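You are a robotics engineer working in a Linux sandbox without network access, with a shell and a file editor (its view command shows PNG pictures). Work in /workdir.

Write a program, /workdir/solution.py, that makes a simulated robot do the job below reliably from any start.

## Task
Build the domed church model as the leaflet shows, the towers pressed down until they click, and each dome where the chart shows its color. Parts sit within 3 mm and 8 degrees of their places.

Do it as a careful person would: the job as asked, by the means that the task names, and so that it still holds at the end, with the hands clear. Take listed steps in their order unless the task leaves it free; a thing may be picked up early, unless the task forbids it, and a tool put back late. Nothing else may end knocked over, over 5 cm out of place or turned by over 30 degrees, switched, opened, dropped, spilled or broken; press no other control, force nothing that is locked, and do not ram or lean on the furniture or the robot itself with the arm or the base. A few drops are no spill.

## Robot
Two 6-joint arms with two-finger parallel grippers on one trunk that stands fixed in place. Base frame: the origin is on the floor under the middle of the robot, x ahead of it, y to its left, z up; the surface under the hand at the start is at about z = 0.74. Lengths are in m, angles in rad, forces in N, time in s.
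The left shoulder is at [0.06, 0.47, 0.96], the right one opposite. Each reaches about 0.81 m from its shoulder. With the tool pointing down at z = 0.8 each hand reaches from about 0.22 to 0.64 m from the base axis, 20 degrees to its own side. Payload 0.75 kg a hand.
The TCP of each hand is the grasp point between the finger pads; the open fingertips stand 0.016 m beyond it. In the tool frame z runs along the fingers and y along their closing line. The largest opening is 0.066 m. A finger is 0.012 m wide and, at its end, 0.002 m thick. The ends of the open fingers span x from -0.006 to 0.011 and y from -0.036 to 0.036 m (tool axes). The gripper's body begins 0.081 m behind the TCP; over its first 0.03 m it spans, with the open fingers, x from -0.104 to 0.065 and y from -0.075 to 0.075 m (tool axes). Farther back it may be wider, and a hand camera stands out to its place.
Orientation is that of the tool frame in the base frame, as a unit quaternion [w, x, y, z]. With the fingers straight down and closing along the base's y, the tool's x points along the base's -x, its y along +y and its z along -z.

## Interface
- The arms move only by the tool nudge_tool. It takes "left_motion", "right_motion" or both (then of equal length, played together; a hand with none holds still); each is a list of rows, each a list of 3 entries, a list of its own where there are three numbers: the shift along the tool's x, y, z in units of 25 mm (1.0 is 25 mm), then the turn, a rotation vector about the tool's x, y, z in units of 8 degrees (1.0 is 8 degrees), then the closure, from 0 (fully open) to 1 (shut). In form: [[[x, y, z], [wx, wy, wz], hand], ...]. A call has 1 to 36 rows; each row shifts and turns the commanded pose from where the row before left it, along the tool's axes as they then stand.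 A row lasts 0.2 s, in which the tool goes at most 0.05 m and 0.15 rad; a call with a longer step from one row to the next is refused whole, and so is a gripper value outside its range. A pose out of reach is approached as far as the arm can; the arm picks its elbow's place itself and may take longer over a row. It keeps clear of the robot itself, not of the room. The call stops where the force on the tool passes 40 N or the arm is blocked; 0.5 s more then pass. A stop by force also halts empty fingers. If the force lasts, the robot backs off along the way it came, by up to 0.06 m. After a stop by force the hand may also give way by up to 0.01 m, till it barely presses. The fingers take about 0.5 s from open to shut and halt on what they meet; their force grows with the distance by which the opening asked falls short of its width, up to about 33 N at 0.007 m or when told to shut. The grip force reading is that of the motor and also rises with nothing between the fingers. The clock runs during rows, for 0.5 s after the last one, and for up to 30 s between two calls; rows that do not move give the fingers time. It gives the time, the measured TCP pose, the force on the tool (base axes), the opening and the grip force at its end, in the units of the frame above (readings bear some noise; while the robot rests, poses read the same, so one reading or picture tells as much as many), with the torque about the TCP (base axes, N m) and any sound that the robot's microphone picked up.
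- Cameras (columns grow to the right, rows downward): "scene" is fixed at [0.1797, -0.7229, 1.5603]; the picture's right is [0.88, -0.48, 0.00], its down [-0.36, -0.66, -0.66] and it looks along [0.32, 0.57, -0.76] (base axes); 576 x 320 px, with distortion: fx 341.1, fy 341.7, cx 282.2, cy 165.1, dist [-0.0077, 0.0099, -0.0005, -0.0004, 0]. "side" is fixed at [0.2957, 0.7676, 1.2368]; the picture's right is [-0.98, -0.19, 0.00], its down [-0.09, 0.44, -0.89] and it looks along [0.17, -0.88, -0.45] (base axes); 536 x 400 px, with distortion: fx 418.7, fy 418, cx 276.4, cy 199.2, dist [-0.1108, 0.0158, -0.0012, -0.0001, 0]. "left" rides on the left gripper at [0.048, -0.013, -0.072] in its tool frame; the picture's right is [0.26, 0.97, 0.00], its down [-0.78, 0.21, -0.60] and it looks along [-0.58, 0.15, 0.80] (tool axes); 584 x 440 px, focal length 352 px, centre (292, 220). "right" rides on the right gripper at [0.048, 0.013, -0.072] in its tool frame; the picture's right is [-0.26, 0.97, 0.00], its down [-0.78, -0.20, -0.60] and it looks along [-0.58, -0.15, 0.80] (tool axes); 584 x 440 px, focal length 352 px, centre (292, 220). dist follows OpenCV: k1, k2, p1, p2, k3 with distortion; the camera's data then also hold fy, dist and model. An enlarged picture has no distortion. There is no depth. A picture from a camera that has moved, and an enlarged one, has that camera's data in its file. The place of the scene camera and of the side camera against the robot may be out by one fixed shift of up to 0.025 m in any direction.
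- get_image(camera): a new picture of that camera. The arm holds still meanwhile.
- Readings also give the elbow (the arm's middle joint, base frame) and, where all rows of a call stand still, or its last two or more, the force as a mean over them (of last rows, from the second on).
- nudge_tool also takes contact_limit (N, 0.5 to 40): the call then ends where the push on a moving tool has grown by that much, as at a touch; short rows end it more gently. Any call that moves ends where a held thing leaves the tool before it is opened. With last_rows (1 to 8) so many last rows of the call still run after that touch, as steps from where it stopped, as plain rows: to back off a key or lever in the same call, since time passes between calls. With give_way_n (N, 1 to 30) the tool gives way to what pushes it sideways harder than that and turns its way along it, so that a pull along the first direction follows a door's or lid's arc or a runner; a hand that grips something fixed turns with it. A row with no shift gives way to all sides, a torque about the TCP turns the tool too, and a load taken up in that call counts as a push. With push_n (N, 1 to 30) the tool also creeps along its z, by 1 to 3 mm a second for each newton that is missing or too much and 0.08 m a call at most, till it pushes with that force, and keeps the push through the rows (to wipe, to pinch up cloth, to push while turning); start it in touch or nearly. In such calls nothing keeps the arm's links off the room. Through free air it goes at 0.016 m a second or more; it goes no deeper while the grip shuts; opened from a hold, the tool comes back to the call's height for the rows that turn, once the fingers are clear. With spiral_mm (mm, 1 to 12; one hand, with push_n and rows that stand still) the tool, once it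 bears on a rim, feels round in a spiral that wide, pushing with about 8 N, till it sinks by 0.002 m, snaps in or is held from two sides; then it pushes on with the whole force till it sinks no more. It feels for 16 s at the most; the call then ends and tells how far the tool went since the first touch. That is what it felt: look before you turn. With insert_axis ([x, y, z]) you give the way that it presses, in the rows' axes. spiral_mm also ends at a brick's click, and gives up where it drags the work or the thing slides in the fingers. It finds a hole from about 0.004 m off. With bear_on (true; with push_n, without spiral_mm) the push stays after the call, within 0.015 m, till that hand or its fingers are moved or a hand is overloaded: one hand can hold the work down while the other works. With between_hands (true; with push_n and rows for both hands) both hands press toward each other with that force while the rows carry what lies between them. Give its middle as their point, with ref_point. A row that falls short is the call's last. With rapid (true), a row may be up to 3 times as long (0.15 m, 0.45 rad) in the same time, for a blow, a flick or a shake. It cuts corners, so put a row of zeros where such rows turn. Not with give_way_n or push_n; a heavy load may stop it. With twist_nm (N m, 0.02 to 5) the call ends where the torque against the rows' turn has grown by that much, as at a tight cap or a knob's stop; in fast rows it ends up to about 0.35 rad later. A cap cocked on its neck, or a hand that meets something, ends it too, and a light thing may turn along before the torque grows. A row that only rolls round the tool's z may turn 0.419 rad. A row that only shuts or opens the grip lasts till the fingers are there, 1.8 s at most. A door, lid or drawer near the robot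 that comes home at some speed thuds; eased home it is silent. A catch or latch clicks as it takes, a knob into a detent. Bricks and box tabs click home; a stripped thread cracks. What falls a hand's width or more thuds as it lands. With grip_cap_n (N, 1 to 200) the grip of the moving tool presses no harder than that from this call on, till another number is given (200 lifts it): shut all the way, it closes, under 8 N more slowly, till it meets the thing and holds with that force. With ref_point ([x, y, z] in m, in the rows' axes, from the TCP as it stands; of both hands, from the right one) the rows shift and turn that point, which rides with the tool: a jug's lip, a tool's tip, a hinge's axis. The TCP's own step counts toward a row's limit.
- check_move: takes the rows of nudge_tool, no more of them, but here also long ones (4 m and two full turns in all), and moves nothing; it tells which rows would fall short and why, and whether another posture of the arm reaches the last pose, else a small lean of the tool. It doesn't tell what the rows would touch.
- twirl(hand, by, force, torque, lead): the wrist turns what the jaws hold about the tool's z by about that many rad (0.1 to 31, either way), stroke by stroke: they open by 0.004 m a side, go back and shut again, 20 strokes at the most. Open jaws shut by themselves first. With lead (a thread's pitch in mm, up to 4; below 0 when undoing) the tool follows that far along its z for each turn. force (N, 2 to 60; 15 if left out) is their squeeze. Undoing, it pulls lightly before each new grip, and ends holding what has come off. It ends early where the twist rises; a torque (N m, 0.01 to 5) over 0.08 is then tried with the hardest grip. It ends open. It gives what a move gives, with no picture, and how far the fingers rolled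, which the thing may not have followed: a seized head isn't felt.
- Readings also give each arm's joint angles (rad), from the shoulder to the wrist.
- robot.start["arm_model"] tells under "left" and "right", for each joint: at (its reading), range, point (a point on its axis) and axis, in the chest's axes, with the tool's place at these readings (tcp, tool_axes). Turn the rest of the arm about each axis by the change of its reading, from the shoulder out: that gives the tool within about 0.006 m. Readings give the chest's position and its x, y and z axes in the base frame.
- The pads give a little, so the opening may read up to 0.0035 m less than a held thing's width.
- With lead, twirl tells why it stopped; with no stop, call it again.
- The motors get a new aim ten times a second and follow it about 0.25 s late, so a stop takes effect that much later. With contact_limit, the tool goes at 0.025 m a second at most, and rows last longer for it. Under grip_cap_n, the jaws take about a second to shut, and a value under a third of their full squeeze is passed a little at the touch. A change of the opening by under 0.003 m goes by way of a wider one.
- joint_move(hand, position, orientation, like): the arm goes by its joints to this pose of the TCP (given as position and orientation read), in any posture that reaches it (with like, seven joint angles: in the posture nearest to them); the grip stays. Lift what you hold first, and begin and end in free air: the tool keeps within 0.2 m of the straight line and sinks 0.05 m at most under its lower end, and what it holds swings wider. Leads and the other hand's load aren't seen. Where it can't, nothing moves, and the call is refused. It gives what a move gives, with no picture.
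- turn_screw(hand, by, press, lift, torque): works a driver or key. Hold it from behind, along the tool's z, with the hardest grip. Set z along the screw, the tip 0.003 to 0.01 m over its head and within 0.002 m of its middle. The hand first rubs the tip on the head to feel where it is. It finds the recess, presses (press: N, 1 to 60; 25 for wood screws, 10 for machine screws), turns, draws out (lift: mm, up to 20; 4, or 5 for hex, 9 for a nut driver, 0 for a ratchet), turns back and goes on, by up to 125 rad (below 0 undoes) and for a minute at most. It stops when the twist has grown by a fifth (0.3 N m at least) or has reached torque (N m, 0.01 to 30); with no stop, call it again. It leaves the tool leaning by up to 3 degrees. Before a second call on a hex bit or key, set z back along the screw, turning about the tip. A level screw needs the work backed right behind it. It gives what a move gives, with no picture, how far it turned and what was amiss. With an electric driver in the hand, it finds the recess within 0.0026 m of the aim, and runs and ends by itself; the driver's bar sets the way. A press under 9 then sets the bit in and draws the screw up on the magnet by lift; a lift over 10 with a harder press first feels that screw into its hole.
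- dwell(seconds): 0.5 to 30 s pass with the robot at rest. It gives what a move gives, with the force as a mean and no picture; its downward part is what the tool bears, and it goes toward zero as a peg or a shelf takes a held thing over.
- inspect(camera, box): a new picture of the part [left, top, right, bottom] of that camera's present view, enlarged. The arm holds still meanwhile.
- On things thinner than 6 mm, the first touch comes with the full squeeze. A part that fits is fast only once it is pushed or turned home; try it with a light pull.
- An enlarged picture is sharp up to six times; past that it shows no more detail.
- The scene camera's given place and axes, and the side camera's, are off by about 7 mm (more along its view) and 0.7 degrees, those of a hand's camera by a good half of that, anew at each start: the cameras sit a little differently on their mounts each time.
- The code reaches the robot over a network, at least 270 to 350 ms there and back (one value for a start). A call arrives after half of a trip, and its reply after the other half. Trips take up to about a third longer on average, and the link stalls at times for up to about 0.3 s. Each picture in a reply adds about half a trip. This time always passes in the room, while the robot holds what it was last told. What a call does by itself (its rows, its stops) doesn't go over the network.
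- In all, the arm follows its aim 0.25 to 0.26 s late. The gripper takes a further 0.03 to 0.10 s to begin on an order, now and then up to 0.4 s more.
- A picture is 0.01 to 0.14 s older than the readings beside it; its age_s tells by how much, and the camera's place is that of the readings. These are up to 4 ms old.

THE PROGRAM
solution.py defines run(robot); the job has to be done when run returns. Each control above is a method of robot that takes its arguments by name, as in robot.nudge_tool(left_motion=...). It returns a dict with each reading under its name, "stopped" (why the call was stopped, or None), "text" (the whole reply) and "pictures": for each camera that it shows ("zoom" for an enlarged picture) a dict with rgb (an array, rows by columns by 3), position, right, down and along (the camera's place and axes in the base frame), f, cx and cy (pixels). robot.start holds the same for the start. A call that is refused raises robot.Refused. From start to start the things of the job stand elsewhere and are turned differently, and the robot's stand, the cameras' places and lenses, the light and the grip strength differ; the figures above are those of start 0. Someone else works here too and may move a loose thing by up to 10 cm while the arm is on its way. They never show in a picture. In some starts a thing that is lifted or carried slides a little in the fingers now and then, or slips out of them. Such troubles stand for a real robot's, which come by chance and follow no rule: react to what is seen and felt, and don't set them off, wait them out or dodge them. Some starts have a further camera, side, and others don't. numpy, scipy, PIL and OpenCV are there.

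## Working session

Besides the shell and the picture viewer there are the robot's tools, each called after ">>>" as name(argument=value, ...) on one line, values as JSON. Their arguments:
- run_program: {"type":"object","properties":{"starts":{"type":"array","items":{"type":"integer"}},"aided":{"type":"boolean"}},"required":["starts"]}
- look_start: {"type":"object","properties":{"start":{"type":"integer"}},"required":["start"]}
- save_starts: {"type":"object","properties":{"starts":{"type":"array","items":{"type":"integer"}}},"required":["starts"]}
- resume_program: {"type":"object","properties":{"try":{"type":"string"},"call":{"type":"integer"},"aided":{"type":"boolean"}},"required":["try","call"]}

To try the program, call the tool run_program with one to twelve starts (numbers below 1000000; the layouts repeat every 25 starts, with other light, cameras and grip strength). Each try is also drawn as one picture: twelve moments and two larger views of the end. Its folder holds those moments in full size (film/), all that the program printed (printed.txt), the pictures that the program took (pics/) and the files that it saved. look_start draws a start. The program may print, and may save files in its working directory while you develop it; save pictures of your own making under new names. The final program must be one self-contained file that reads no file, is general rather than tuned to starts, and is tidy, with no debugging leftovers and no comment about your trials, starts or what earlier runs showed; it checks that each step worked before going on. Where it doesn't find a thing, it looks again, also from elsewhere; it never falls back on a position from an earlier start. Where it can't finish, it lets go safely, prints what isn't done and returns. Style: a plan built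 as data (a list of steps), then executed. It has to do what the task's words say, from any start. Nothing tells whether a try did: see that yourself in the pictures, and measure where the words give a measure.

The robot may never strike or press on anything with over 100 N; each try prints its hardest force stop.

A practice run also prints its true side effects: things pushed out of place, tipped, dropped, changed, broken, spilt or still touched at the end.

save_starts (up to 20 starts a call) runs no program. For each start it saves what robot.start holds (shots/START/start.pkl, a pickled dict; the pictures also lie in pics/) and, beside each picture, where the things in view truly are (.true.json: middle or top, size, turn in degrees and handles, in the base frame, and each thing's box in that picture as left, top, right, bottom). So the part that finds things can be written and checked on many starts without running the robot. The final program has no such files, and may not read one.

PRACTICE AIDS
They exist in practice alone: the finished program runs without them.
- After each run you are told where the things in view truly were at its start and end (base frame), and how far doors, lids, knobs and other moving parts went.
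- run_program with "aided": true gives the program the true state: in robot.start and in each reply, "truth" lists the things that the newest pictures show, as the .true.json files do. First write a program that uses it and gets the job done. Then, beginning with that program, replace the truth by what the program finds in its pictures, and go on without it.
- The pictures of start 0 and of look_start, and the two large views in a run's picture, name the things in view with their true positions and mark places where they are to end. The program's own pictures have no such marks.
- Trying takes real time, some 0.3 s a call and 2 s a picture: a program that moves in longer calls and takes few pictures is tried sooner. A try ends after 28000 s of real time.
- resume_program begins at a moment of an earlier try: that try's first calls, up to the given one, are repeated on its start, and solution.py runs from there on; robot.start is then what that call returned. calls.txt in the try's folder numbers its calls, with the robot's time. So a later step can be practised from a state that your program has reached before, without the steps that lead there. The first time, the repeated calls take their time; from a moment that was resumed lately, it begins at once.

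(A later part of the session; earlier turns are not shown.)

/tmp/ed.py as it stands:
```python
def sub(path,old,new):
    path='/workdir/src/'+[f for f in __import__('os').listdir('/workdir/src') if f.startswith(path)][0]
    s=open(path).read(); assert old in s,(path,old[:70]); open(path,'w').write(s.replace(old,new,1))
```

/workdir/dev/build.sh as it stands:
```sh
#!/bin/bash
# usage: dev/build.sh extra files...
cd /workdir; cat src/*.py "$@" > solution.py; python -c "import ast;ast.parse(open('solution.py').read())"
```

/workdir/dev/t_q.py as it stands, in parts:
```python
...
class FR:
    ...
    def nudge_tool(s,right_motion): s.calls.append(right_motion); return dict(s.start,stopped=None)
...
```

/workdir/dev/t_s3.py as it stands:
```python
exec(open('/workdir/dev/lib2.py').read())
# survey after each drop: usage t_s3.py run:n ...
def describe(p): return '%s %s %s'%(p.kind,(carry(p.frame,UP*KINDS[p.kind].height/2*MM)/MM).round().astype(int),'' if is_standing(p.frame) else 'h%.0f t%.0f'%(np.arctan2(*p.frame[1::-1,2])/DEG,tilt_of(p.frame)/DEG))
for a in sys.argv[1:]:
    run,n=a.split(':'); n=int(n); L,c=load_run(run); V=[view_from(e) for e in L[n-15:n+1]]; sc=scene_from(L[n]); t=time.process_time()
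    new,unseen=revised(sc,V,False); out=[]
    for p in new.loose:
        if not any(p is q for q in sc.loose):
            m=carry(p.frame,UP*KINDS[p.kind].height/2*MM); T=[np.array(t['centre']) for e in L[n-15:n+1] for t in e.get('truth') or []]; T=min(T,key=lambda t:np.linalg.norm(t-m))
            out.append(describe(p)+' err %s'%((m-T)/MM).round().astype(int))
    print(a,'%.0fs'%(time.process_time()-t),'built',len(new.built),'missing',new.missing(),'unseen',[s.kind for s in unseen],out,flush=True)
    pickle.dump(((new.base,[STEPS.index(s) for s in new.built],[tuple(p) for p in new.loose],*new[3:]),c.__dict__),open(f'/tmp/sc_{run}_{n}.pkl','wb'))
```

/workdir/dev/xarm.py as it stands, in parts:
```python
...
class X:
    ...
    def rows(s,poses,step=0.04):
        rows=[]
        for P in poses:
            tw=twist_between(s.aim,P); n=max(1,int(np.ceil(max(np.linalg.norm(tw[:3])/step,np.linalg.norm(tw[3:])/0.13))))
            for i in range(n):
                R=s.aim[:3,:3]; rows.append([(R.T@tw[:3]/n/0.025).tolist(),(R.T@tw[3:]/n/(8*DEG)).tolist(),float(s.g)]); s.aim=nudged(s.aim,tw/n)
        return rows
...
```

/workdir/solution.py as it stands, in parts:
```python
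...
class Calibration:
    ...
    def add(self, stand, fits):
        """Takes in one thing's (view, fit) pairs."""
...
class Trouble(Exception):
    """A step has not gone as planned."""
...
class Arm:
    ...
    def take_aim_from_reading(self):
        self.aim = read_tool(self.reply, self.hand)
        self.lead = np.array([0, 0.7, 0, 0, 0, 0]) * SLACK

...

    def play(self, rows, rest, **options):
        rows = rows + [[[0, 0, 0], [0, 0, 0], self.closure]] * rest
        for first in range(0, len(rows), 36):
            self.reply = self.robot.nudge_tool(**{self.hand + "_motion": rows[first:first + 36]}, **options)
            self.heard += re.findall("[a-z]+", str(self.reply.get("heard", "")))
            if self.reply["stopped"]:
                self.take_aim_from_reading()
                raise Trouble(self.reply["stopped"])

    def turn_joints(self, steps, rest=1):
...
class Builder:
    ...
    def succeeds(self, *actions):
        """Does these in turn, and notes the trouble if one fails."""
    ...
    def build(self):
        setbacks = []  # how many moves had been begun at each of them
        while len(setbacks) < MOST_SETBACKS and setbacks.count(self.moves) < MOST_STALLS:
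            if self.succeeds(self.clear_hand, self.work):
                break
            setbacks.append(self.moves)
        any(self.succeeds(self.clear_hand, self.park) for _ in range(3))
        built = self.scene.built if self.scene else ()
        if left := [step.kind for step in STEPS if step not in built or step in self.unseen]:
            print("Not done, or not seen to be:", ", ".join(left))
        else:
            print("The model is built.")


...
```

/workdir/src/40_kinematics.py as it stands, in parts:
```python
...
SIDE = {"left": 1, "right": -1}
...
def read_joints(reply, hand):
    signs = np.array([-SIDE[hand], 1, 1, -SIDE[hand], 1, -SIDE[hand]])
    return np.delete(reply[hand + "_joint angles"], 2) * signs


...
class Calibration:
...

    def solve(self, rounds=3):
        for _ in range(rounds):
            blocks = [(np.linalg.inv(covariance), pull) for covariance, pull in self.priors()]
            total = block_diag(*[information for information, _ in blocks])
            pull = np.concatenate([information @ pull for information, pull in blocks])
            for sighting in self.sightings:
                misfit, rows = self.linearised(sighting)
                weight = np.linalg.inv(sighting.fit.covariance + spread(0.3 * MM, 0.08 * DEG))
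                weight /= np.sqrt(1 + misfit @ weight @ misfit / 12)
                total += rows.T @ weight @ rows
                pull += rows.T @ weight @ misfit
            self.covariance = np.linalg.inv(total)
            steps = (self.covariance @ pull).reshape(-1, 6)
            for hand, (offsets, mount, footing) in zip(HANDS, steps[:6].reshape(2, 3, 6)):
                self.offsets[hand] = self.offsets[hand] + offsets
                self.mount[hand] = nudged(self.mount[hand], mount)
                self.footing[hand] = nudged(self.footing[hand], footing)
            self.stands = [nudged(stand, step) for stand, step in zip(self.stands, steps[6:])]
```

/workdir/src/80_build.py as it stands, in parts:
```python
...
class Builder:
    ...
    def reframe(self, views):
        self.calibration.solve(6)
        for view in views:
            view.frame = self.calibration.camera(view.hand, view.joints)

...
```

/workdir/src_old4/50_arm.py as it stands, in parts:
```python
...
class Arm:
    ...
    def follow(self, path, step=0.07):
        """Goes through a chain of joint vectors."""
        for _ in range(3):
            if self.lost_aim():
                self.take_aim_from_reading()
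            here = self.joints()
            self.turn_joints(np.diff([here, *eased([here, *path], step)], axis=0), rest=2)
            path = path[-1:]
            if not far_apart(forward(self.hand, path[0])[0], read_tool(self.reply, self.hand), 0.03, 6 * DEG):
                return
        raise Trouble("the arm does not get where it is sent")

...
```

View /workdir/pics/m.png

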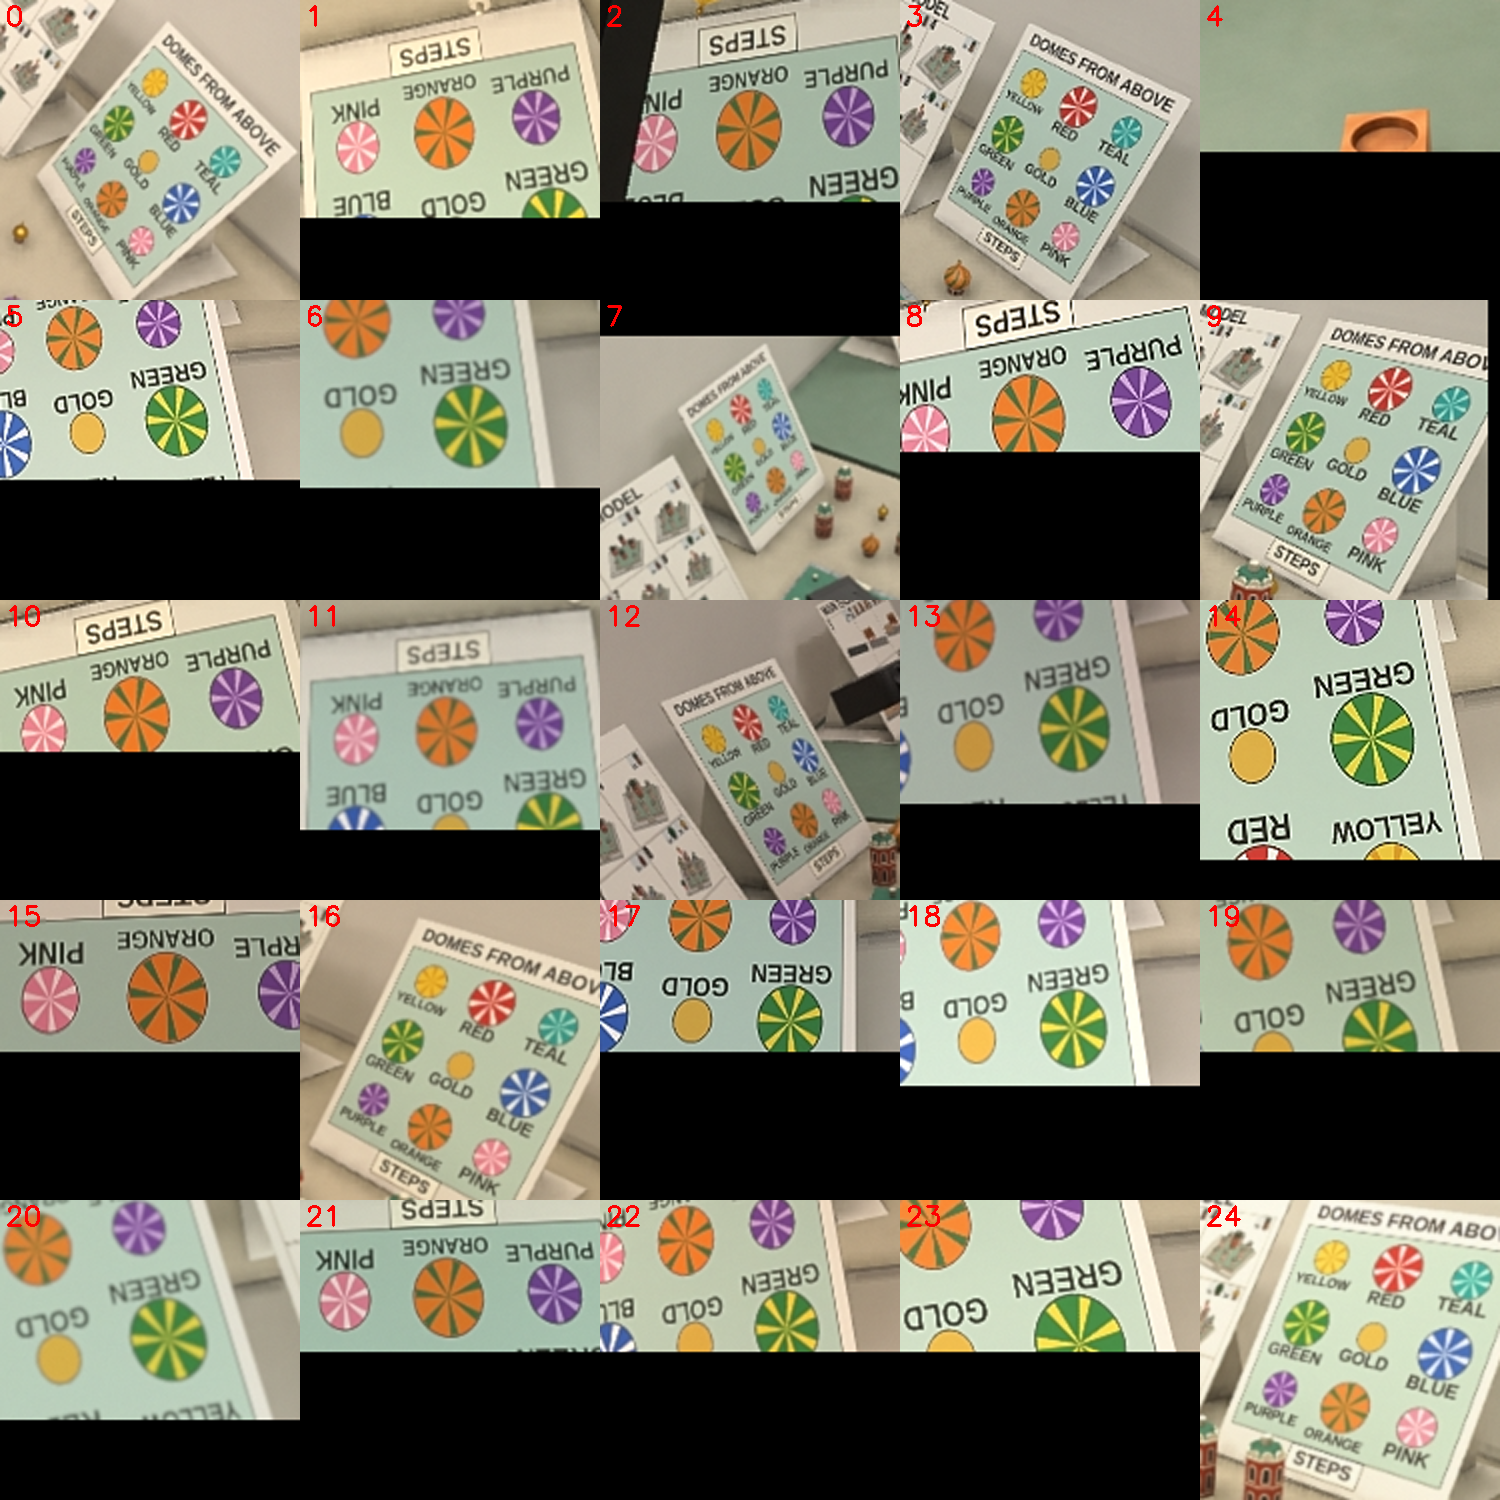

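```bash
cd /workdir; awk '$1>=150 && $1<=400' runs/044_start109/trace.txt | cut -c1-170; echo ...; awk '$1>=2216 && $1<=2420' runs/044_start109/trace.txt | cut -c1-170; echo ...; awk '$1>=2560 && $1<=2600' runs/044_start109/trace.txt | cut -c1-170;  echo ...;awk '$1>=2900' runs/044_start109/trace.txt | cut -c1-170
```

```text
 159     descend n9 land r-2.6 t0.2 | end r-2.6 t0.2 z-1.5 | free 1.3 F0.7
 163   #19 part (0.2 -0.0 0.0|0.1 0.1 0.0) s0.45 u0.14
 174     descend n10 land r0.4 t-0.4 | end r0.4 t-0.4 z1.1 | free 2.3 F0.1
 179   #20 part (0.2 -0.0 -0.1|0.1 0.0 0.0) s0.44 u0.22
 193     descend n12 land r-1.7 t-0.4 | end r-1.7 t-0.4 z-2.6 | free 1.8 F1.2
 193 TROUBLE the fingers do not get round the short tower #20 scores [0.44, 0.42, 0.43] u [0.2199999988079071] tool [682. 188. 805.] w20.7
 292 STOCK #36 base [566. -12.] 176 0 built 20 loose [] missing [] 4 clutter
 292 PICK short tower  [689. 186.] left TIP lean 30/0 (30/0) cost 3.3
 317   #37 part (-0.9 0.5 0.2|-0.0 -0.5 -0.6) s0.49 u0.21
 324   #38 part (0.4 -0.0 0.1|-0.1 -0.2 0.2) s0.40 u0.24
 330     descend n5 land r-2.2 t0.7 | end r-2.2 t0.7 z0.1 | free 1.7 F0.4
 333   #39 part (-0.3 0.1 0.0|0.0 0.1 -0.3) s0.44 u0.20
 342     descend n8 land r-1.1 t-0.7 | end r-1.1 t-0.7 z0.4 | free 0.9 F0.9
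 346     w5.0
 348 SET DOWN [380. -90.] 
 359   #40 load [-0.4 -0.3 -1.6] tilt [-0.2 -2.9  0.1] s0.34 w5.0 h53
 375     descend n8 land r1.6 t-0.4 | end r1.6 t-0.4 z1.7 | free 0.9 F4.8
 380 PICK short tower  [380. -91.] left  lean 35/0 (35/0) cost 2.8
 392   #41 part (-0.2 1.8 0.8|-0.3 -0.3 -0.2) s0.54 u0.13
 400   #42 part (-0.3 -0.5 0.0|-0.6 -0.0 -0.3) s0.40 u0.26
...
2216 STOCK #152 base [567. -13.] 176 13 built 7 loose [('green dome', [320.0, -202.0, 759.0], 154)] missing [] 5 clutter
2216 PICK green dome LYING [ 346. -215.] right  lean 42/0 (-35/0) cost 2.1
2249   #153 part (-2.0 3.0 -2.6|5.4 8.0 5.7) s0.31 u0.22
2258   #154 part (-1.9 -2.7 1.4|-3.9 -0.7 -8.2) s0.28 u0.30
2267     descend n8 land r-1.1 t0.5 | end r-1.1 t0.5 z2.1 | free 1.9 F0.4 thud
2270     w36.1
2273 SET DOWN [300. -70.] 
2287   #155 load [-0.3  0.2 -0.3] tilt [-0.2  0.3 -0.1] s0.36 w36.1 h25
2302     descend n7 land r0.2 t-0.1 | end r0.2 t-0.1 z1.6 | free 1.6 F5.3 thud
2306     RE-AIM (-5.7 -1.3 1.1|0.6 0.2 0.4)
2309 PICK green dome  [300. -70.] right  lean 45/0 (45/0) cost 3.5
2326   #156 part (0.3 -0.4 0.7|0.1 0.0 0.0) s0.46 u0.19
2336   #157 part (-0.5 -1.2 0.2|0.1 0.1 -0.0) s0.34 u0.26
2350     descend n12 land r0.4 t-0.1 | end r0.4 t-0.1 z2.2 | free 2.4 F1.2 thud
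2353     w34.6
2356 MOUNT green dome [618. -24. 842.]
2377     w34.6
2377   #158 load [-0.8  0.2 -0.8] tilt [ 0.3 -0.3 -0.3] s0.37 w34.6 h25
2377   #158 site (-0.8 -0.4 -0.0|-0.5 0.3 -0.3) s0.49 n900
2387   #159 load [-0.  -0.  -0.1] tilt [-0.  -0.8  0. ] s0.38 w34.6 h25
2387   #159 site (-0.0 -0.0 0.3|0.1 0.1 0.1) s0.43 n900
2405     descend n15 land r-0.0 t0.3 | end r1.7 t0.3 z-8.6 | free 1.4 F8.1
2406   #160 site (-0.1 -0.2 -0.1|-0.4 0.2 -0.2) s0.31 n900
2406   #160 mounted s0.30 u0.30 [0.5 0.  0.2] tilt 0.9
2410 PICK orange dome  [ 558. -371.] right  lean -0/0 (-0/0) cost 0.1
...
2560     w34.5
2560   #167 load [ 0.6 -0.3 -0.4] tilt [-0.5 -0.8  0.2] s0.34 w34.5 h22
2560   #167 site (0.5 1.7 -0.2|-0.1 -0.0 0.5) s0.43 n900
2567   #168 load [ 0.1 -0.1 -0.3] tilt [-0.1 -1.3  0. ] s0.32 w34.5 h22
2567   #168 site (-0.1 0.3 0.4|-0.2 -0.1 -0.1) s0.40 n900
2582     descend n13 land r0.6 t0.4 | end r1.5 t-0.2 z-7.3 | free 1.0 F6.9
2584     press 4 foot r0.4 t-0.3 z1.7 F[ 3 -1  9] 
2586     press 4 foot r-0.8 t-0.2 z1.5 F[ 1 -2  9] 
2588   #169 site (0.2 -0.1 0.1|0.2 0.0 0.0) s0.37 n900
2588   #169 mounted s0.32 u0.38 [0.  0.2 0.9] tilt 1.0
2591 PICK blue dome  [315. 147.] left  lean 25/0 (25/0) cost 1.5
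2594     RE-AIM (2.4 -8.5 16.1|1.1 1.3 -0.8)
...
Setback: the fingers do not get round the short tower
Setback: stopped in row 14 (left hand): the held thing left the tool; the commanded pose is now the measured one
Setback: stopped in row 20 (right hand): the held thing left the tool; the commanded pose is now the measured one
2919     w28.0
2919   #185 load [-0.3 -0.  -0.6] tilt [ 0.1 -0.2 -0.1] s0.27 w28.0 h10
2919   #185 site (0.4 -0.0 -0.3|0.0 0.0 0.1) s0.39 n900
2927   #186 load [ 0.  -0.1 -0. ] tilt [ 0. -0. -0.] s0.27 w28.0 h10
2927   #186 site (0.5 0.3 0.3|-0.2 0.3 -0.1) s0.38 n900
2944     descend n15 land r1.1 t-0.1 | end r1.1 t0.4 z-9.7 | free 0.9 F5.5
2946   #187 site (-0.1 -0.0 0.1|-0.1 -0.2 0.0) s0.32 n900
2946   #187 mounted s0.27 u0.26 [-0.1  0.1 -0.2] tilt 0.2
2951 PICK tree  [395. 318.] left  lean 56/-12 (56/-12) cost 8.2
2977   #188 part (-0.7 2.4 2.2|0.9 -0.6 -0.0) s0.52 u0.06
2988   #189 part (-0.4 -0.5 -0.1|-0.0 0.1 0.0) s0.32 u0.10
2997     descend n8 land r0.6 t0.3 | end r0.6 t0.3 z0.9 | free 2.3 F1.9
3001     w31.4
3004 MOUNT tree [677.  72. 754.]
3018     w30.9
3018   #190 load [ 2.5 -0.6 -1.7] tilt [  3.  -12.4   0.3] s0.34 w30.9 h27
3018   #190 site (-0.1 2.5 0.6|-0.2 0.1 0.5) s0.39 n900
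3038   #191 load [ 0.5 -0.3 -0.5] tilt [-0.  -2.1  0.6] s0.40 w30.9 h27
3038   #191 site (-0.2 -0.9 -0.7|0.1 0.1 -0.3) s0.27 n900
3059     descend n18 land r1.4 t-1.5 | end r1.4 t-1.5 z2.1 | free 2.4 F7.6
3068   #192 load [-0.  -0.1  0.1] tilt [ 0.1 -0.7  0.1] s0.39 w30.8 h27
3068   #192 site (-0.1 -0.4 -0.9|-0.3 0.3 -0.4) s0.28 n900
3100     descend n27 land r-0.0 t1.0 | end r0.8 t0.9 z-8.6 | free 2.1 F9.1
3102     press 4 foot r-3.0 t1.9 z3.1 F[0 1 9] 
3104     press 4 foot r-3.2 t2.0 z3.0 F[ 3 -2 12] 
3106   #193 site (0.6 -0.7 -0.5|0.1 -0.2 -0.3) s0.33 n900
3106   #193 mounted s0.39 u0.14 [-0.5 -1.4  2.5] tilt 2.2
3106     RE-AIM (-13.2 7.6 -52.3|2.9 4.4 -0.4)
3108     RE-AIM (14.4 -5.6 52.8|-0.5 -1.4 0.2)
3111 PICK gold dome  [ 692. -240.] right  lean 35/0 (35/0) cost 2.6
3137   #194 part (-1.4 -0.5 -1.2|0.3 -0.0 -0.0) s0.59 u0.08
3146   #195 part (-0.8 -0.3 0.3|-0.3 0.0 -0.0) s0.47 u0.13
3156     descend n9 land r-0.3 t-0.9 | end r-0.3 t-0.9 z1.8 | free 1.6 F1.1
3160     w21.1
3162 MOUNT gold dome [548. -19. 916.]
3180     w21.1
3180   #196 load [-0.3  0.1 -0.8] tilt [-0.2  0.1  0.1] s0.45 w21.1 h21
3180   #196 site (-0.2 -1.0 -0.1|0.0 -0.0 0.1) s0.53 n900
3188   #197 load [ 0.   0.  -0.1] tilt [ 0.1 -0.8 -0.1] s0.46 w21.1 h21
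3188   #197 site (-0.5 -0.2 0.3|0.2 -0.0 -0.0) s0.37 n900
3204     descend n14 land r0.8 t0.7 | end r1.9 t0.9 z-9.7 | free 1.1 F5.2
3206   #198 site (-0.2 0.1 -0.4|-0.1 -0.3 0.0) s0.42 n900
3206   #198 mounted s0.27 u0.17 [-0.7  0.7 -0.5] tilt 1.9
3265     RE-AIM (7.2 0.5 -13.8|1.3 2.1 -0.5)
3328 STOCK #214 base [566. -12.] 177 20 built 0 loose [] missing [] 4 clutter shor:0.64/5 gold:0.00/0
The model is built.
```

```bash
cd /workdir; python - <<'E'
exec(open('/tmp/ed.py').read())
sub('50','''            self.reply = self.robot.nudge_tool(**{self.hand + "_motion": rows[first:first + 36]}, **options)
            self.heard += re.findall("[a-z]+", str(self.reply.get("heard", "")))
            if self.reply["stopped"]:
                self.take_aim_from_reading()
                raise Trouble(self.reply["stopped"])
''','''            try:
                self.reply = self.robot.nudge_tool(**{self.hand + "_motion": rows[first:first + 36]})
                self.heard += re.findall("[a-z]+", str(self.reply.get("heard", "")))
                stop = self.reply["stopped"]
            except self.robot.Refused as refusal:
                stop = f"a move is refused: {refusal}"
            if stop:
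                self.take_aim_from_reading()
                raise Trouble(stop)
''')
sub('50','def play(self, rows, rest, **options):','def play(self, rows, rest):')
sub('80','''        any(self.succeeds(self.clear_hand, self.park) for _ in range(3))
''','''        for _ in range(3):
            if self.succeeds(self.clear_hand, self.park):
                break
''')
E
grep -n 'play(' src/*.py; cat > /tmp/unused.py <<'E'
import ast,re
s=open('/workdir/solution.py').read(); t=ast.parse(s)
names=set()
for n in ast.walk(t):
    if isinstance(n,(ast.FunctionDef,ast.ClassDef)): names.add(n.name)
for n in t.body:
    if isinstance(n,ast.Assign):
        for x in ast.walk(n.targets[0]):
            if isinstance(x,ast.Name): names.add(x.id)
    if isinstance(n,(ast.Import,ast.ImportFrom)):
        for a in n.names: names.add(a.asname or a.name)
for n in sorted(names):
    if len(re.findall(r'\b'+n+r'\b',s))<2: print('unused',n)
# unused locals / args
for f in ast.walk(t):
    if isinstance(f,ast.FunctionDef):
        st={x.id for x in ast.walk(f) if isinstance(x,ast.Name) and isinstance(x.ctx,ast.Store)}|{a.arg for a in f.args.args}
        ld={x.id for x in ast.walk(f) if isinstance(x,ast.Name) and isinstance(x.ctx,ast.Load)}
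        u=st-ld-{'_','self'}
        if u: print(f.name,u)
attrs=set(re.findall(r'self\.(\w+)',s))
for a in sorted(attrs):
    if len(re.findall(r'\b'+a+r'\b',s))<2: print('attr',a)
E
dev/build.sh; python /tmp/unused.py; grep -n 'read_joints\|start=None\|start is None\|\.covariance\b\|reach=6' solution.py
```

```text
src/50_arm.py:104:    def play(self, rows, rest):
src/50_arm.py:126:        self.play(rows, rest)
src/50_arm.py:170:            self.play(list(self.rows_to(within_length(self.hand, shifted(self.aim, -axes @ step)))), 1)
src/50_arm.py:185:        self.play([row for joints in path for row in self.rows_to(forward(self.hand, joints)[0])], 1)
src/50_arm.py:193:        self.play([], rest)
unused read_joints
532:    def fit(self, group, frame, covariance, others=(), levels=(4, 2, 1), reach=6, start=None):
535:        frame = prior if start is None else start
620:def read_joints(reply, hand):
663:        self.covariance = None
698:                                   covariance=fit.covariance + np.outer(*[np.r_[0, 0, 0, axis]] * 2))
736:                weight = np.linalg.inv(sighting.fit.covariance + spread(0.3 * MM, 0.08 * DEG))
740:            self.covariance = np.linalg.inv(total)
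741:            steps = (self.covariance @ pull).reshape(-1, 6)
```

```bash
cd /workdir; grep -n 'start=\|reach=\|\.solve(\|leeway(.*,' src/*.py | cut -c1-170; python - <<'E'
exec(open('/tmp/ed.py').read())
sub('40','''def read_joints(reply, hand):
    signs = np.array([-SIDE[hand], 1, 1, -SIDE[hand], 1, -SIDE[hand]])
    return np.delete(reply[hand + "_joint angles"], 2) * signs


''','')
sub('40','''        self.covariance = None
''','')
sub('40','''            self.covariance = np.linalg.inv(total)
            steps = (self.covariance @ pull).reshape(-1, 6)
''','''            steps = np.linalg.solve(total, pull).reshape(-1, 6)
''')
sub('40','''    def solve(self, rounds=3):
        for _ in range(rounds):''','''    def solve(self):
        """Refits all the unknowns to the sightings."""
        for _ in range(6):''')
sub('80','self.calibration.solve(6)','self.calibration.solve()')
sub('30','levels=(4, 2, 1), reach=6, start=None):','levels=(4, 2, 1), reach=6):')
sub('30','''        frame = prior if start is None else start
''','')
E
dev/build.sh dev/trace.py; timeout 500 python dev/t_s3.py 044_start109:152 2>&1 | tail -5 | cut -c1-300; grep -n 'Calibration(\|\.solve(' dev/t_a3.py dev/t_s3.py dev/t_a6.py | head
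```

```text
src/30_vision.py:144:        twist = np.linalg.solve(total, weight @ (share * shifts).sum(1) + information @ expected)
src/30_vision.py:196:    def fit(self, group, frame, covariance, others=(), levels=(4, 2, 1), reach=6, start=None):
src/40_kinematics.py:61:def leeway(joints, which=slice(6)):
src/40_kinematics.py:135:        return tools[np.argmax(leeway(self.joints_for(hand, tools), BENDING) >= 0)]
src/70_moves.py:112:        room = np.minimum(leeway(joints), leeway(self.calibration.joints_for(hand, above)))
src/70_moves.py:266:            if leeway(joints).min() >= 0 and self.gaps(scene, hand, joints, spheres).min() > 0.008:
src/70_moves.py:284:            if leeway(np.vstack([up, down])).min() < -0.05:
src/80_build.py:101:        self.calibration.solve(6)
Traceback (most recent call last):
  File "/workdir/dev/t_s3.py", line 9, in <module>
    m=carry(p.frame,UP*KINDS[p.kind].height/2*MM); T=[np.array(t['centre']) for e in L[n-15:n+1] for t in e.get('truth') or []]; T=min(T,key=lambda t:np.linalg.norm(t-m))
                                                                                                                                   ~~~^^^^^^^^^^^^^^^^^^^^^^^^^^^^^^^^^^^^
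ValueError: min() iterable argument is empty
```

>>> run_program(starts=[110,111,112,113,114,115,116,117,118,119], aided=false)

```text
start 110: the program ran to its end; ended at 2794 s after 1448 calls; force stops 0; side effects: none; picture: runs/045_start110/film.png
truly, at the start (base frame, m): church model base middle [0.517, -0.111, 0.763], turned -90.0 degrees; small dome middle [0.698, -0.275, 0.766], turned 26.0 degrees; small dome middle [0.615, 0.072, 0.766], turned 47.0 degrees; small dome middle [0.489, -0.35, 0.766], turned -106.0 degrees; small dome middle [0.35, 0.099, 0.766], turned -65.0 degrees; large dome middle [0.485, 0.27, 0.77], turned -153.0 degrees; large dome middle [0.353, -0.331, 0.77], turned 128.0 degrees; large dome middle [0.351, 0.025, 0.77], turned 17.0 degrees; large dome middle [0.31, -0.068, 0.77], turned -94.0 degrees; tent spire middle [0.67, -0.11, 0.773], turned -47.0 degrees; top dome middle [0.419, -0.335, 0.763], turned 140.0 degrees; model tree middle [0.487, 0.33, 0.762], turned 161.0 degrees; short tower middle [0.405, 0.218, 0.767], turned -108.0 degrees; short tower middle [0.58, -0.325, 0.767], turned -154.0 degrees; short tower middle [0.407, 0.343, 0.767], turned 139.0 degrees; short tower middle [0.52, -0.289, 0.767], turned -46.0 degrees
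truly, at the end (base frame, m): church model base middle [0.516, -0.111, 0.763], turned -90.0 degrees; small dome middle [0.595, -0.058, 0.846], turned 32.0 degrees; small dome middle [0.455, -0.058, 0.846], turned -72.0 degrees; small dome middle [0.455, -0.198, 0.846], turned -88.0 degrees; large dome middle [0.595, -0.128, 0.872], turned 150.0 degrees; large dome middle [0.525, -0.058, 0.872], turned -178.0 degrees; large dome middle [0.525, -0.198, 0.872], turned -1.0 degrees; large dome middle [0.455, -0.128, 0.872], turned -113.0 degrees; tent spire middle [0.525, -0.128, 0.892], turned -45.0 degrees; top dome middle [0.525, -0.128, 0.939], turned 149.0 degrees; model tree middle [0.425, -0.006, 0.776], turned 126.0 degrees; short tower middle [0.455, -0.198, 0.802], turned 135.0 degrees; short tower middle [0.595, -0.198, 0.802], turned -135.0 degrees; short tower middle [0.595, -0.058, 0.802], turned 89.0 degrees; short tower middle [0.455, -0.058, 0.802], turned 0.0 degrees; tall tower middle [0.595, -0.128, 0.813], turned 134.0 degrees
built; 20; pics; 169; real 2848s cpu 112s mem 319; The model is built.

start 111: the program ran to its end; ended at 2529 s after 1269 calls; force stops 0; side effects: none; picture: runs/045_start111/film.png
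truly, at the start (base frame, m): church model base middle [0.467, -0.061, 0.763], turned -90.0 degrees; small dome middle [0.589, -0.387, 0.766], turned -145.0 degrees; small dome middle [0.356, 0.147, 0.766], turned -39.0 degrees; small dome middle [0.512, -0.385, 0.766], turned 1.0 degrees; small dome middle [0.497, 0.313, 0.766], turned 18.0 degrees; large dome middle [0.444, 0.107, 0.77], turned -18.0 degrees; large dome middle [0.289, -0.226, 0.77], turned -120.0 degrees; large dome middle [0.578, 0.128, 0.77], turned 105.0 degrees; large dome middle [0.302, -0.3, 0.77], turned -150.0 degrees; tent spire middle [0.271, -0.144, 0.773], turned -69.0 degrees; top dome middle [0.473, -0.261, 0.763], turned 21.0 degrees; model tree middle [0.396, 0.275, 0.762], turned 149.0 degrees; short tower middle [0.419, 0.167, 0.767], turned 40.0 degrees; short tower middle [0.487, -0.443, 0.767], turned -76.0 degrees; short tower middle [0.285, -0.071, 0.767], turned -84.0 degrees; short tower middle [0.316, -0.468, 0.767], turned 109.0 degrees
truly, at the end (base frame, m): church model base middle [0.467, -0.06, 0.763], turned -90.0 degrees; small dome middle [0.545, -0.008, 0.846], turned -153.0 degrees; small dome middle [0.545, -0.148, 0.846], turned -89.0 degrees; small dome middle [0.405, -0.008, 0.846], turned 49.0 degrees; small dome middle [0.405, -0.148, 0.846], turned -46.0 degrees; large dome middle [0.545, -0.078, 0.872], turned -40.0 degrees; large dome middle [0.475, -0.008, 0.872], turned -142.0 degrees; large dome middle [0.475, -0.148, 0.872], turned 45.0 degrees; large dome middle [0.405, -0.078, 0.872], turned -130.0 degrees; tent spire middle [0.475, -0.078, 0.892], turned -91.0 degrees; top dome middle [0.475, -0.078, 0.939], turned 28.0 degrees; model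 tree middle [0.375, 0.044, 0.776], turned 135.0 degrees; short tower middle [0.405, -0.008, 0.802], turned 0.0 degrees; short tower middle [0.545, -0.008, 0.802], turned -90.0 degrees; short tower middle [0.545, -0.148, 0.802], turned -136.0 degrees; short tower middle [0.405, -0.148, 0.802], turned 135.0 degrees
built; 20; pics; 157; real 2514s cpu 104s mem 319; The model is built.

start 112: the program ran to its end; ended at 2799 s after 1386 calls; force stops 0; side effects: none; picture: runs/045_start112/film.png
truly, at the start (base frame, m): church model base middle [0.466, -0.108, 0.763], turned -84.0 degrees; small dome middle [0.28, -0.417, 0.766], turned -65.0 degrees; small dome middle [0.507, 0.192, 0.766], turned 6.0 degrees; small dome middle [0.343, -0.406, 0.766], turned -43.0 degrees; small dome middle [0.35, 0.222, 0.766], turned -161.0 degrees; large dome middle [0.521, 0.302, 0.77], turned 29.0 degrees; large dome middle [0.436, -0.451, 0.77], turned -21.0 degrees; large dome middle [0.503, 0.098, 0.77], turned -116.0 degrees; large dome middle [0.6, -0.408, 0.77], turned 78.0 degrees; tent spire middle [0.284, -0.205, 0.773], turned 33.0 degrees; top dome middle [0.309, -0.314, 0.763], turned -33.0 degrees; model tree middle [0.64, 0.141, 0.762], turned -47.0 degrees; short tower middle [0.332, 0.128, 0.767], turned -163.0 degrees; short tower middle [0.645, -0.035, 0.767], turned -165.0 degrees; short tower middle [0.441, 0.275, 0.767], turned -100.0 degrees; short tower middle [0.647, -0.135, 0.767], turned 160.0 degrees
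truly, at the end (base frame, m): church model base middle [0.466, -0.108, 0.763], turned -84.0 degrees; small dome middle [0.539, -0.047, 0.846], turned 26.0 degrees; small dome middle [0.554, -0.186, 0.846], turned -30.0 degrees; small dome middle [0.4, -0.062, 0.846], turned -11.0 degrees; small dome middle [0.415, -0.202, 0.846], turned -175.0 degrees; large dome middle [0.546, -0.117, 0.872], turned -19.0 degrees; large dome middle [0.469, -0.055, 0.872], turned 23.0 degrees; large dome middle [0.485, -0.194, 0.872], turned -133.0 degrees; large dome middle [0.407, -0.132, 0.872], turned 73.0 degrees; tent spire middle [0.477, -0.125, 0.892], turned 6.0 degrees; top dome middle [0.477, -0.125, 0.939], turned -17.0 degrees; model tree middle [0.364, -0.014, 0.776], turned -91.0 degrees; short tower middle [0.4, -0.063, 0.802], turned -174.0 degrees; short tower middle [0.554, -0.187, 0.802], turned -173.0 degrees; short tower middle [0.415, -0.202, 0.802], turned -129.0 degrees; short tower middle [0.539, -0.047, 0.802], turned 141.0 degrees
built; 20; pics; 161; real 2815s cpu 97s mem 315; The model is built.

start 113: the program ran to its end; ended at 2606 s after 1225 calls; force stops 0; side effects: none; picture: runs/045_start113/film.png
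truly, at the start (base frame, m): church model base middle [0.467, -0.06, 0.763], turned -90.0 degrees; small dome middle [0.309, -0.159, 0.766], turned 54.0 degrees; small dome middle [0.297, 0.126, 0.766], turned -16.0 degrees; small dome middle [0.294, -0.093, 0.766], turned 15.0 degrees; small dome middle [0.31, -0.011, 0.766], turned -72.0 degrees; large dome middle [0.621, 0.153, 0.77], turned -120.0 degrees; large dome middle [0.281, -0.263, 0.77], turned -174.0 degrees; large dome middle [0.627, -0.025, 0.77], turned 46.0 degrees; large dome middle [0.36, -0.295, 0.77], turned -153.0 degrees; tent spire middle [0.448, -0.337, 0.773], turned 167.0 degrees; top dome middle [0.628, -0.166, 0.763], turned 6.0 degrees; model tree middle [0.387, 0.105, 0.762], turned 75.0 degrees; short tower middle [0.544, 0.377, 0.767], turned -22.0 degrees; short tower middle [0.603, -0.259, 0.767], turned -65.0 degrees; short tower middle [0.378, 0.21, 0.767], turned 101.0 degrees; short tower middle [0.426, -0.426, 0.767], turned -69.0 degrees
truly, at the end (base frame, m): church model base middle [0.467, -0.06, 0.763], turned -90.0 degrees; small dome middle [0.545, -0.007, 0.846], turned 61.0 degrees; small dome middle [0.545, -0.148, 0.846], turned -39.0 degrees; small dome middle [0.405, -0.008, 0.846], turned 7.0 degrees; small dome middle [0.405, -0.147, 0.846], turned -77.0 degrees; large dome middle [0.545, -0.078, 0.872], turned -179.0 degrees; large dome middle [0.475, -0.008, 0.872], turned 164.0 degrees; large dome middle [0.475, -0.148, 0.872], turned 53.0 degrees; large dome middle [0.405, -0.078, 0.872], turned -128.0 degrees; tent spire middle [0.475, -0.078, 0.892], turned 180.0 degrees; top dome middle [0.475, -0.077, 0.939], turned -32.0 degrees; model tree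 middle [0.375, 0.044, 0.776], turned 70.0 degrees; short tower middle [0.405, -0.008, 0.802], turned -90.0 degrees; short tower middle [0.545, -0.148, 0.802], turned -45.0 degrees; short tower middle [0.545, -0.008, 0.802], turned 90.0 degrees; short tower middle [0.405, -0.148, 0.802], turned -44.0 degrees
built; 20; pics; 163; real 2591s cpu 122s mem 314;  319 TROUBLE the short tower is not where it was #27 scores [0.0, 0.0, 0.0]; The model is built.

start 114: the program ran to its end; ended at 2557 s after 1332 calls; force stops 0; side effects: none; picture: runs/045_start114/film.png
truly, at the start (base frame, m): church model base middle [0.379, -0.168, 0.763], turned -92.0 degrees; small dome middle [0.315, -0.554, 0.766], turned 26.0 degrees; small dome middle [0.467, 0.102, 0.766], turned 148.0 degrees; small dome middle [0.524, -0.48, 0.766], turned -178.0 degrees; small dome middle [0.418, 0.275, 0.766], turned 174.0 degrees; large dome middle [0.478, 0.264, 0.77], turned 164.0 degrees; large dome middle [0.42, -0.438, 0.77], turned -67.0 degrees; large dome middle [0.334, 0.119, 0.77], turned 93.0 degrees; large dome middle [0.323, -0.365, 0.77], turned -166.0 degrees; tent spire middle [0.668, -0.231, 0.773], turned -173.0 degrees; top dome middle [0.574, -0.181, 0.763], turned -164.0 degrees; model tree middle [0.388, 0.161, 0.762], turned 89.0 degrees; short tower middle [0.591, 0.179, 0.767], turned 144.0 degrees; short tower middle [0.467, -0.339, 0.767], turned -36.0 degrees; short tower middle [0.442, 0.191, 0.767], turned 106.0 degrees; short tower middle [0.302, -0.43, 0.767], turned -81.0 degrees
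truly, at the end (base frame, m): church model base middle [0.379, -0.168, 0.763], turned -92.0 degrees; small dome middle [0.459, -0.118, 0.846], turned 76.0 degrees; small dome middle [0.454, -0.258, 0.846], turned 89.0 degrees; small dome middle [0.319, -0.113, 0.846], turned -130.0 degrees; small dome middle [0.314, -0.253, 0.846], turned 111.0 degrees; large dome middle [0.456, -0.188, 0.872], turned 133.0 degrees; large dome middle [0.389, -0.115, 0.872], turned -17.0 degrees; large dome middle [0.384, -0.256, 0.872], turned 63.0 degrees; large dome middle [0.316, -0.183, 0.872], turned -126.0 degrees; tent spire middle [0.386, -0.186, 0.892], turned 178.0 degrees; top dome middle [0.386, -0.185, 0.939], turned -157.0 degrees; model tree middle [0.291, -0.06, 0.776], turned 80.0 degrees; short tower middle [0.319, -0.113, 0.802], turned 88.0 degrees; short tower middle [0.314, -0.253, 0.802], turned -2.0 degrees; short tower middle [0.454, -0.258, 0.802], turned -47.0 degrees; short tower middle [0.459, -0.118, 0.802], turned -92.0 degrees
built; 20; pics; 167; real 2613s cpu 117s mem 317;  218 TROUBLE stopped in row 7 (right hand): the held thing left the tool; t; The model is built.

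start 115: the program ran to its end; ended at 2689 s after 1306 calls; force stops 0; side effects: none; picture: runs/045_start115/film.png
truly, at the start (base frame, m): church model base middle [0.583, 0.171, 0.763], turned -89.0 degrees; small dome middle [0.639, -0.292, 0.766], turned -170.0 degrees; small dome middle [0.406, 0.412, 0.766], turned -9.0 degrees; small dome middle [0.364, -0.121, 0.766], turned 112.0 degrees; small dome middle [0.324, 0.352, 0.766], turned -72.0 degrees; large dome middle [0.326, 0.177, 0.77], turned -171.0 degrees; large dome middle [0.645, -0.214, 0.77], turned -12.0 degrees; large dome middle [0.535, 0.389, 0.77], turned -130.0 degrees; large dome middle [0.398, -0.311, 0.77], turned -75.0 degrees; tent spire middle [0.449, -0.018, 0.773], turned -109.0 degrees; top dome middle [0.566, -0.321, 0.763], turned 169.0 degrees; model tree middle [0.323, 0.281, 0.762], turned -82.0 degrees; short tower middle [0.459, 0.378, 0.767], turned 11.0 degrees; short tower middle [0.514, -0.262, 0.767], turned -43.0 degrees; short tower middle [0.486, 0.465, 0.767], turned 155.0 degrees; short tower middle [0.566, -0.041, 0.767], turned 105.0 degrees
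truly, at the end (base frame, m): church model base middle [0.583, 0.171, 0.763], turned -89.0 degrees; small dome middle [0.661, 0.225, 0.846], turned -92.0 degrees; small dome middle [0.664, 0.085, 0.846], turned 14.0 degrees; small dome middle [0.521, 0.222, 0.846], turned 161.0 degrees; small dome middle [0.524, 0.082, 0.846], turned -60.0 degrees; large dome middle [0.662, 0.155, 0.872], turned -175.0 degrees; large dome middle [0.591, 0.223, 0.872], turned 77.0 degrees; large dome middle [0.594, 0.083, 0.872], turned -128.0 degrees; large dome middle [0.522, 0.152, 0.872], turned -10.0 degrees; tent spire middle [0.592, 0.153, 0.892], turned -88.0 degrees; top dome middle [0.592, 0.153, 0.939], turned -107.0 degrees; model tree middle [0.49, 0.273, 0.776], turned -103.0 degrees; short tower middle [0.521, 0.222, 0.802], turned 1.0 degrees; short tower middle [0.661, 0.225, 0.802], turned 47.0 degrees; short tower middle [0.524, 0.082, 0.802], turned 137.0 degrees; short tower middle [0.664, 0.085, 0.802], turned 138.0 degrees
built; 20; pics; 160; real 2670s cpu 89s mem 316; The model is built.

start 116: the program ran to its end; ended at 2816 s after 1383 calls; force stops 0; side effects: none; picture: runs/045_start116/film.png
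truly, at the start (base frame, m): church model base middle [0.465, -0.07, 0.763], turned -90.0 degrees; small dome middle [0.396, -0.351, 0.766], turned -23.0 degrees; small dome middle [0.57, 0.24, 0.766], turned -28.0 degrees; small dome middle [0.508, -0.275, 0.766], turned -92.0 degrees; small dome middle [0.622, 0.092, 0.766], turned 143.0 degrees; large dome middle [0.61, 0.159, 0.77], turned -15.0 degrees; large dome middle [0.293, -0.095, 0.77], turned 112.0 degrees; large dome middle [0.399, 0.279, 0.77], turned 145.0 degrees; large dome middle [0.276, -0.178, 0.77], turned 8.0 degrees; tent spire middle [0.678, -0.138, 0.773], turned 149.0 degrees; top dome middle [0.456, -0.236, 0.763], turned -137.0 degrees; model tree middle [0.296, 0.049, 0.762], turned 177.0 degrees; short tower middle [0.3, -0.006, 0.767], turned 174.0 degrees; short tower middle [0.522, -0.347, 0.767], turned 133.0 degrees; short tower middle [0.416, 0.355, 0.767], turned -176.0 degrees; short tower middle [0.564, -0.288, 0.767], turned 27.0 degrees
truly, at the end (base frame, m): church model base middle [0.465, -0.07, 0.763], turned -90.0 degrees; small dome middle [0.543, -0.018, 0.846], turned -119.0 degrees; small dome middle [0.543, -0.157, 0.846], turned -89.0 degrees; small dome middle [0.403, -0.017, 0.846], turned -55.0 degrees; small dome middle [0.403, -0.158, 0.846], turned 90.0 degrees; large dome middle [0.543, -0.088, 0.872], turned -75.0 degrees; large dome middle [0.473, -0.018, 0.872], turned 119.0 degrees; large dome middle [0.473, -0.157, 0.872], turned 97.0 degrees; large dome middle [0.403, -0.088, 0.872], turned 17.0 degrees; tent spire middle [0.473, -0.087, 0.892], turned 135.0 degrees; top dome middle [0.473, -0.087, 0.939], turned 138.0 degrees; model tree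 middle [0.373, 0.035, 0.776], turned -174.0 degrees; short tower middle [0.543, -0.018, 0.802], turned 135.0 degrees; short tower middle [0.543, -0.158, 0.802], turned 135.0 degrees; short tower middle [0.403, -0.018, 0.802], turned 135.0 degrees; short tower middle [0.403, -0.158, 0.802], turned 45.0 degrees
built; 20; pics; 176; real 2910s cpu 144s mem 321;  743 TROUBLE stopped in row 8 (right hand): the held thing left the tool; t; The model is built.

start 117: the program ran to its end; ended at 2417 s after 1187 calls; force stops 0; side effects: none; picture: runs/045_start117/film.png
truly, at the start (base frame, m): church model base middle [0.517, -0.051, 0.763], turned 93.0 degrees; small dome middle [0.348, -0.303, 0.766], turned 122.0 degrees; small dome middle [0.493, 0.274, 0.766], turned -11.0 degrees; small dome middle [0.327, -0.456, 0.766], turned -171.0 degrees; small dome middle [0.593, 0.239, 0.766], turned 171.0 degrees; large dome middle [0.504, 0.176, 0.77], turned 43.0 degrees; large dome middle [0.407, -0.475, 0.77], turned -116.0 degrees; large dome middle [0.57, 0.177, 0.77], turned -165.0 degrees; large dome middle [0.307, -0.137, 0.77], turned 135.0 degrees; tent spire middle [0.63, -0.423, 0.773], turned 138.0 degrees; top dome middle [0.337, -0.206, 0.763], turned 58.0 degrees; model tree middle [0.345, -0.016, 0.762], turned -58.0 degrees; short tower middle [0.475, 0.375, 0.767], turned 102.0 degrees; short tower middle [0.444, -0.414, 0.767], turned -10.0 degrees; short tower middle [0.443, 0.239, 0.767], turned 85.0 degrees; short tower middle [0.573, -0.337, 0.767], turned 23.0 degrees
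truly, at the end (base frame, m): church model base middle [0.517, -0.051, 0.763], turned 93.0 degrees; small dome middle [0.442, -0.107, 0.846], turned 130.0 degrees; small dome middle [0.434, 0.032, 0.846], turned -39.0 degrees; small dome middle [0.582, -0.1, 0.846], turned -95.0 degrees; small dome middle [0.574, 0.04, 0.846], turned -177.0 degrees; large dome middle [0.438, -0.038, 0.872], turned 30.0 degrees; large dome middle [0.511, -0.104, 0.872], turned -77.0 degrees; large dome middle [0.504, 0.036, 0.872], turned 169.0 degrees; large dome middle [0.578, -0.03, 0.872], turned 159.0 degrees; tent spire middle [0.508, -0.034, 0.892], turned 138.0 degrees; top dome middle [0.508, -0.034, 0.939], turned 23.0 degrees; model tree middle [0.614, -0.15, 0.776], turned -34.0 degrees; short tower middle [0.574, 0.04, 0.802], turned 47.0 degrees; short tower middle [0.582, -0.1, 0.802], turned -42.0 degrees; short tower middle [0.434, 0.032, 0.802], turned 48.0 degrees; short tower middle [0.442, -0.107, 0.802], turned 47.0 degrees
built; 20; pics; 159; real 2261s cpu 87s mem 316; 1228 TROUBLE the purple dome is not where it was #74 scores [0.32, 0.38, 0.; The model is built.

start 118: the program ran to its end; ended at 2360 s after 1123 calls; force stops 0; side effects: none; picture: runs/045_start118/film.png
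truly, at the start (base frame, m): church model base middle [0.51, -0.021, 0.763], turned 176.0 degrees; small dome middle [0.602, -0.381, 0.766], turned -24.0 degrees; small dome middle [0.279, 0.218, 0.766], turned 98.0 degrees; small dome middle [0.298, -0.14, 0.766], turned -138.0 degrees; small dome middle [0.537, 0.316, 0.766], turned 8.0 degrees; large dome middle [0.301, 0.02, 0.77], turned -82.0 degrees; large dome middle [0.457, -0.237, 0.77], turned -94.0 degrees; large dome middle [0.583, 0.371, 0.77], turned -78.0 degrees; large dome middle [0.276, -0.204, 0.77], turned 175.0 degrees; tent spire middle [0.537, -0.421, 0.773], turned -60.0 degrees; top dome middle [0.476, -0.386, 0.763], turned -130.0 degrees; model tree middle [0.324, 0.277, 0.762], turned 27.0 degrees; short tower middle [0.417, 0.184, 0.767], turned 119.0 degrees; short tower middle [0.377, -0.213, 0.767], turned 0.0 degrees; short tower middle [0.298, 0.133, 0.767], turned 96.0 degrees; short tower middle [0.394, -0.314, 0.767], turned -124.0 degrees
truly, at the end (base frame, m): church model base middle [0.51, -0.02, 0.763], turned 176.0 degrees; small dome middle [0.558, -0.102, 0.846], turned 9.0 degrees; small dome middle [0.418, -0.093, 0.846], turned 70.0 degrees; small dome middle [0.567, 0.037, 0.846], turned -101.0 degrees; large dome middle [0.488, -0.098, 0.872], turned -107.0 degrees; large dome middle [0.562, -0.032, 0.872], turned -62.0 degrees; large dome middle [0.422, -0.024, 0.872], turned -119.0 degrees; large dome middle [0.496, 0.042, 0.872], turned -171.0 degrees; tent spire middle [0.492, -0.028, 0.892], turned -4.0 degrees; top dome middle [0.492, -0.027, 0.939], turned -65.0 degrees; model tree middle [0.62, 0.064, 0.776], turned 32.0 degrees; short tower middle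 [0.567, 0.038, 0.802], turned 177.0 degrees; short tower middle [0.557, -0.102, 0.802], turned -4.0 degrees; short tower middle [0.427, 0.047, 0.802], turned 87.0 degrees; short tower middle [0.418, -0.093, 0.802], turned -94.0 degrees; tall tower middle [0.422, -0.023, 0.813], turned 131.0 degrees
built; 20; pics; 143; real 2252s cpu 80s mem 322; The model is built.

start 119: the program ran to its end; ended at 2534 s after 1204 calls; force stops 0; side effects: none; picture: runs/045_start119/film.png
truly, at the start (base frame, m): church model base middle [0.49, -0.032, 0.763], turned -89.0 degrees; small dome middle [0.574, -0.278, 0.766], turned 122.0 degrees; small dome middle [0.471, 0.132, 0.766], turned -178.0 degrees; small dome middle [0.514, -0.197, 0.766], turned -102.0 degrees; small dome middle [0.326, -0.182, 0.766], turned 94.0 degrees; large dome middle [0.506, 0.442, 0.77], turned -121.0 degrees; large dome middle [0.583, -0.218, 0.77], turned 29.0 degrees; large dome middle [0.339, 0.246, 0.77], turned 140.0 degrees; large dome middle [0.332, -0.024, 0.77], turned -172.0 degrees; tent spire middle [0.299, -0.242, 0.773], turned 157.0 degrees; top dome middle [0.486, -0.296, 0.763], turned -38.0 degrees; model tree middle [0.355, 0.31, 0.762], turned 62.0 degrees; short tower middle [0.471, 0.292, 0.767], turned 20.0 degrees; short tower middle [0.427, -0.383, 0.767], turned -157.0 degrees; short tower middle [0.536, 0.33, 0.767], turned -178.0 degrees; short tower middle [0.541, -0.365, 0.767], turned -103.0 degrees
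truly, at the end (base frame, m): church model base middle [0.49, -0.032, 0.763], turned -89.0 degrees; small dome middle [0.568, 0.022, 0.846], turned -180.0 degrees; small dome middle [0.571, -0.118, 0.846], turned 157.0 degrees; small dome middle [0.428, 0.02, 0.846], turned -94.0 degrees; small dome middle [0.431, -0.12, 0.846], turned 85.0 degrees; large dome middle [0.569, -0.048, 0.872], turned 141.0 degrees; large dome middle [0.498, 0.021, 0.872], turned 52.0 degrees; large dome middle [0.5, -0.119, 0.872], turned 111.0 degrees; large dome middle [0.429, -0.05, 0.872], turned -113.0 degrees; tent spire middle [0.499, -0.049, 0.892], turned -180.0 degrees; top dome middle [0.499, -0.049, 0.939], turned -32.0 degrees; model tree middle [0.397, 0.071, 0.776], turned 45.0 degrees; short tower middle [0.568, 0.022, 0.802], turned 46.0 degrees; short tower middle [0.43, -0.12, 0.802], turned -134.0 degrees; short tower middle [0.428, 0.02, 0.802], turned 136.0 degrees; short tower middle [0.57, -0.118, 0.802], turned -89.0 degrees
built; 20; pics; 154; real 2508s cpu 103s mem 318; The model is built.
```

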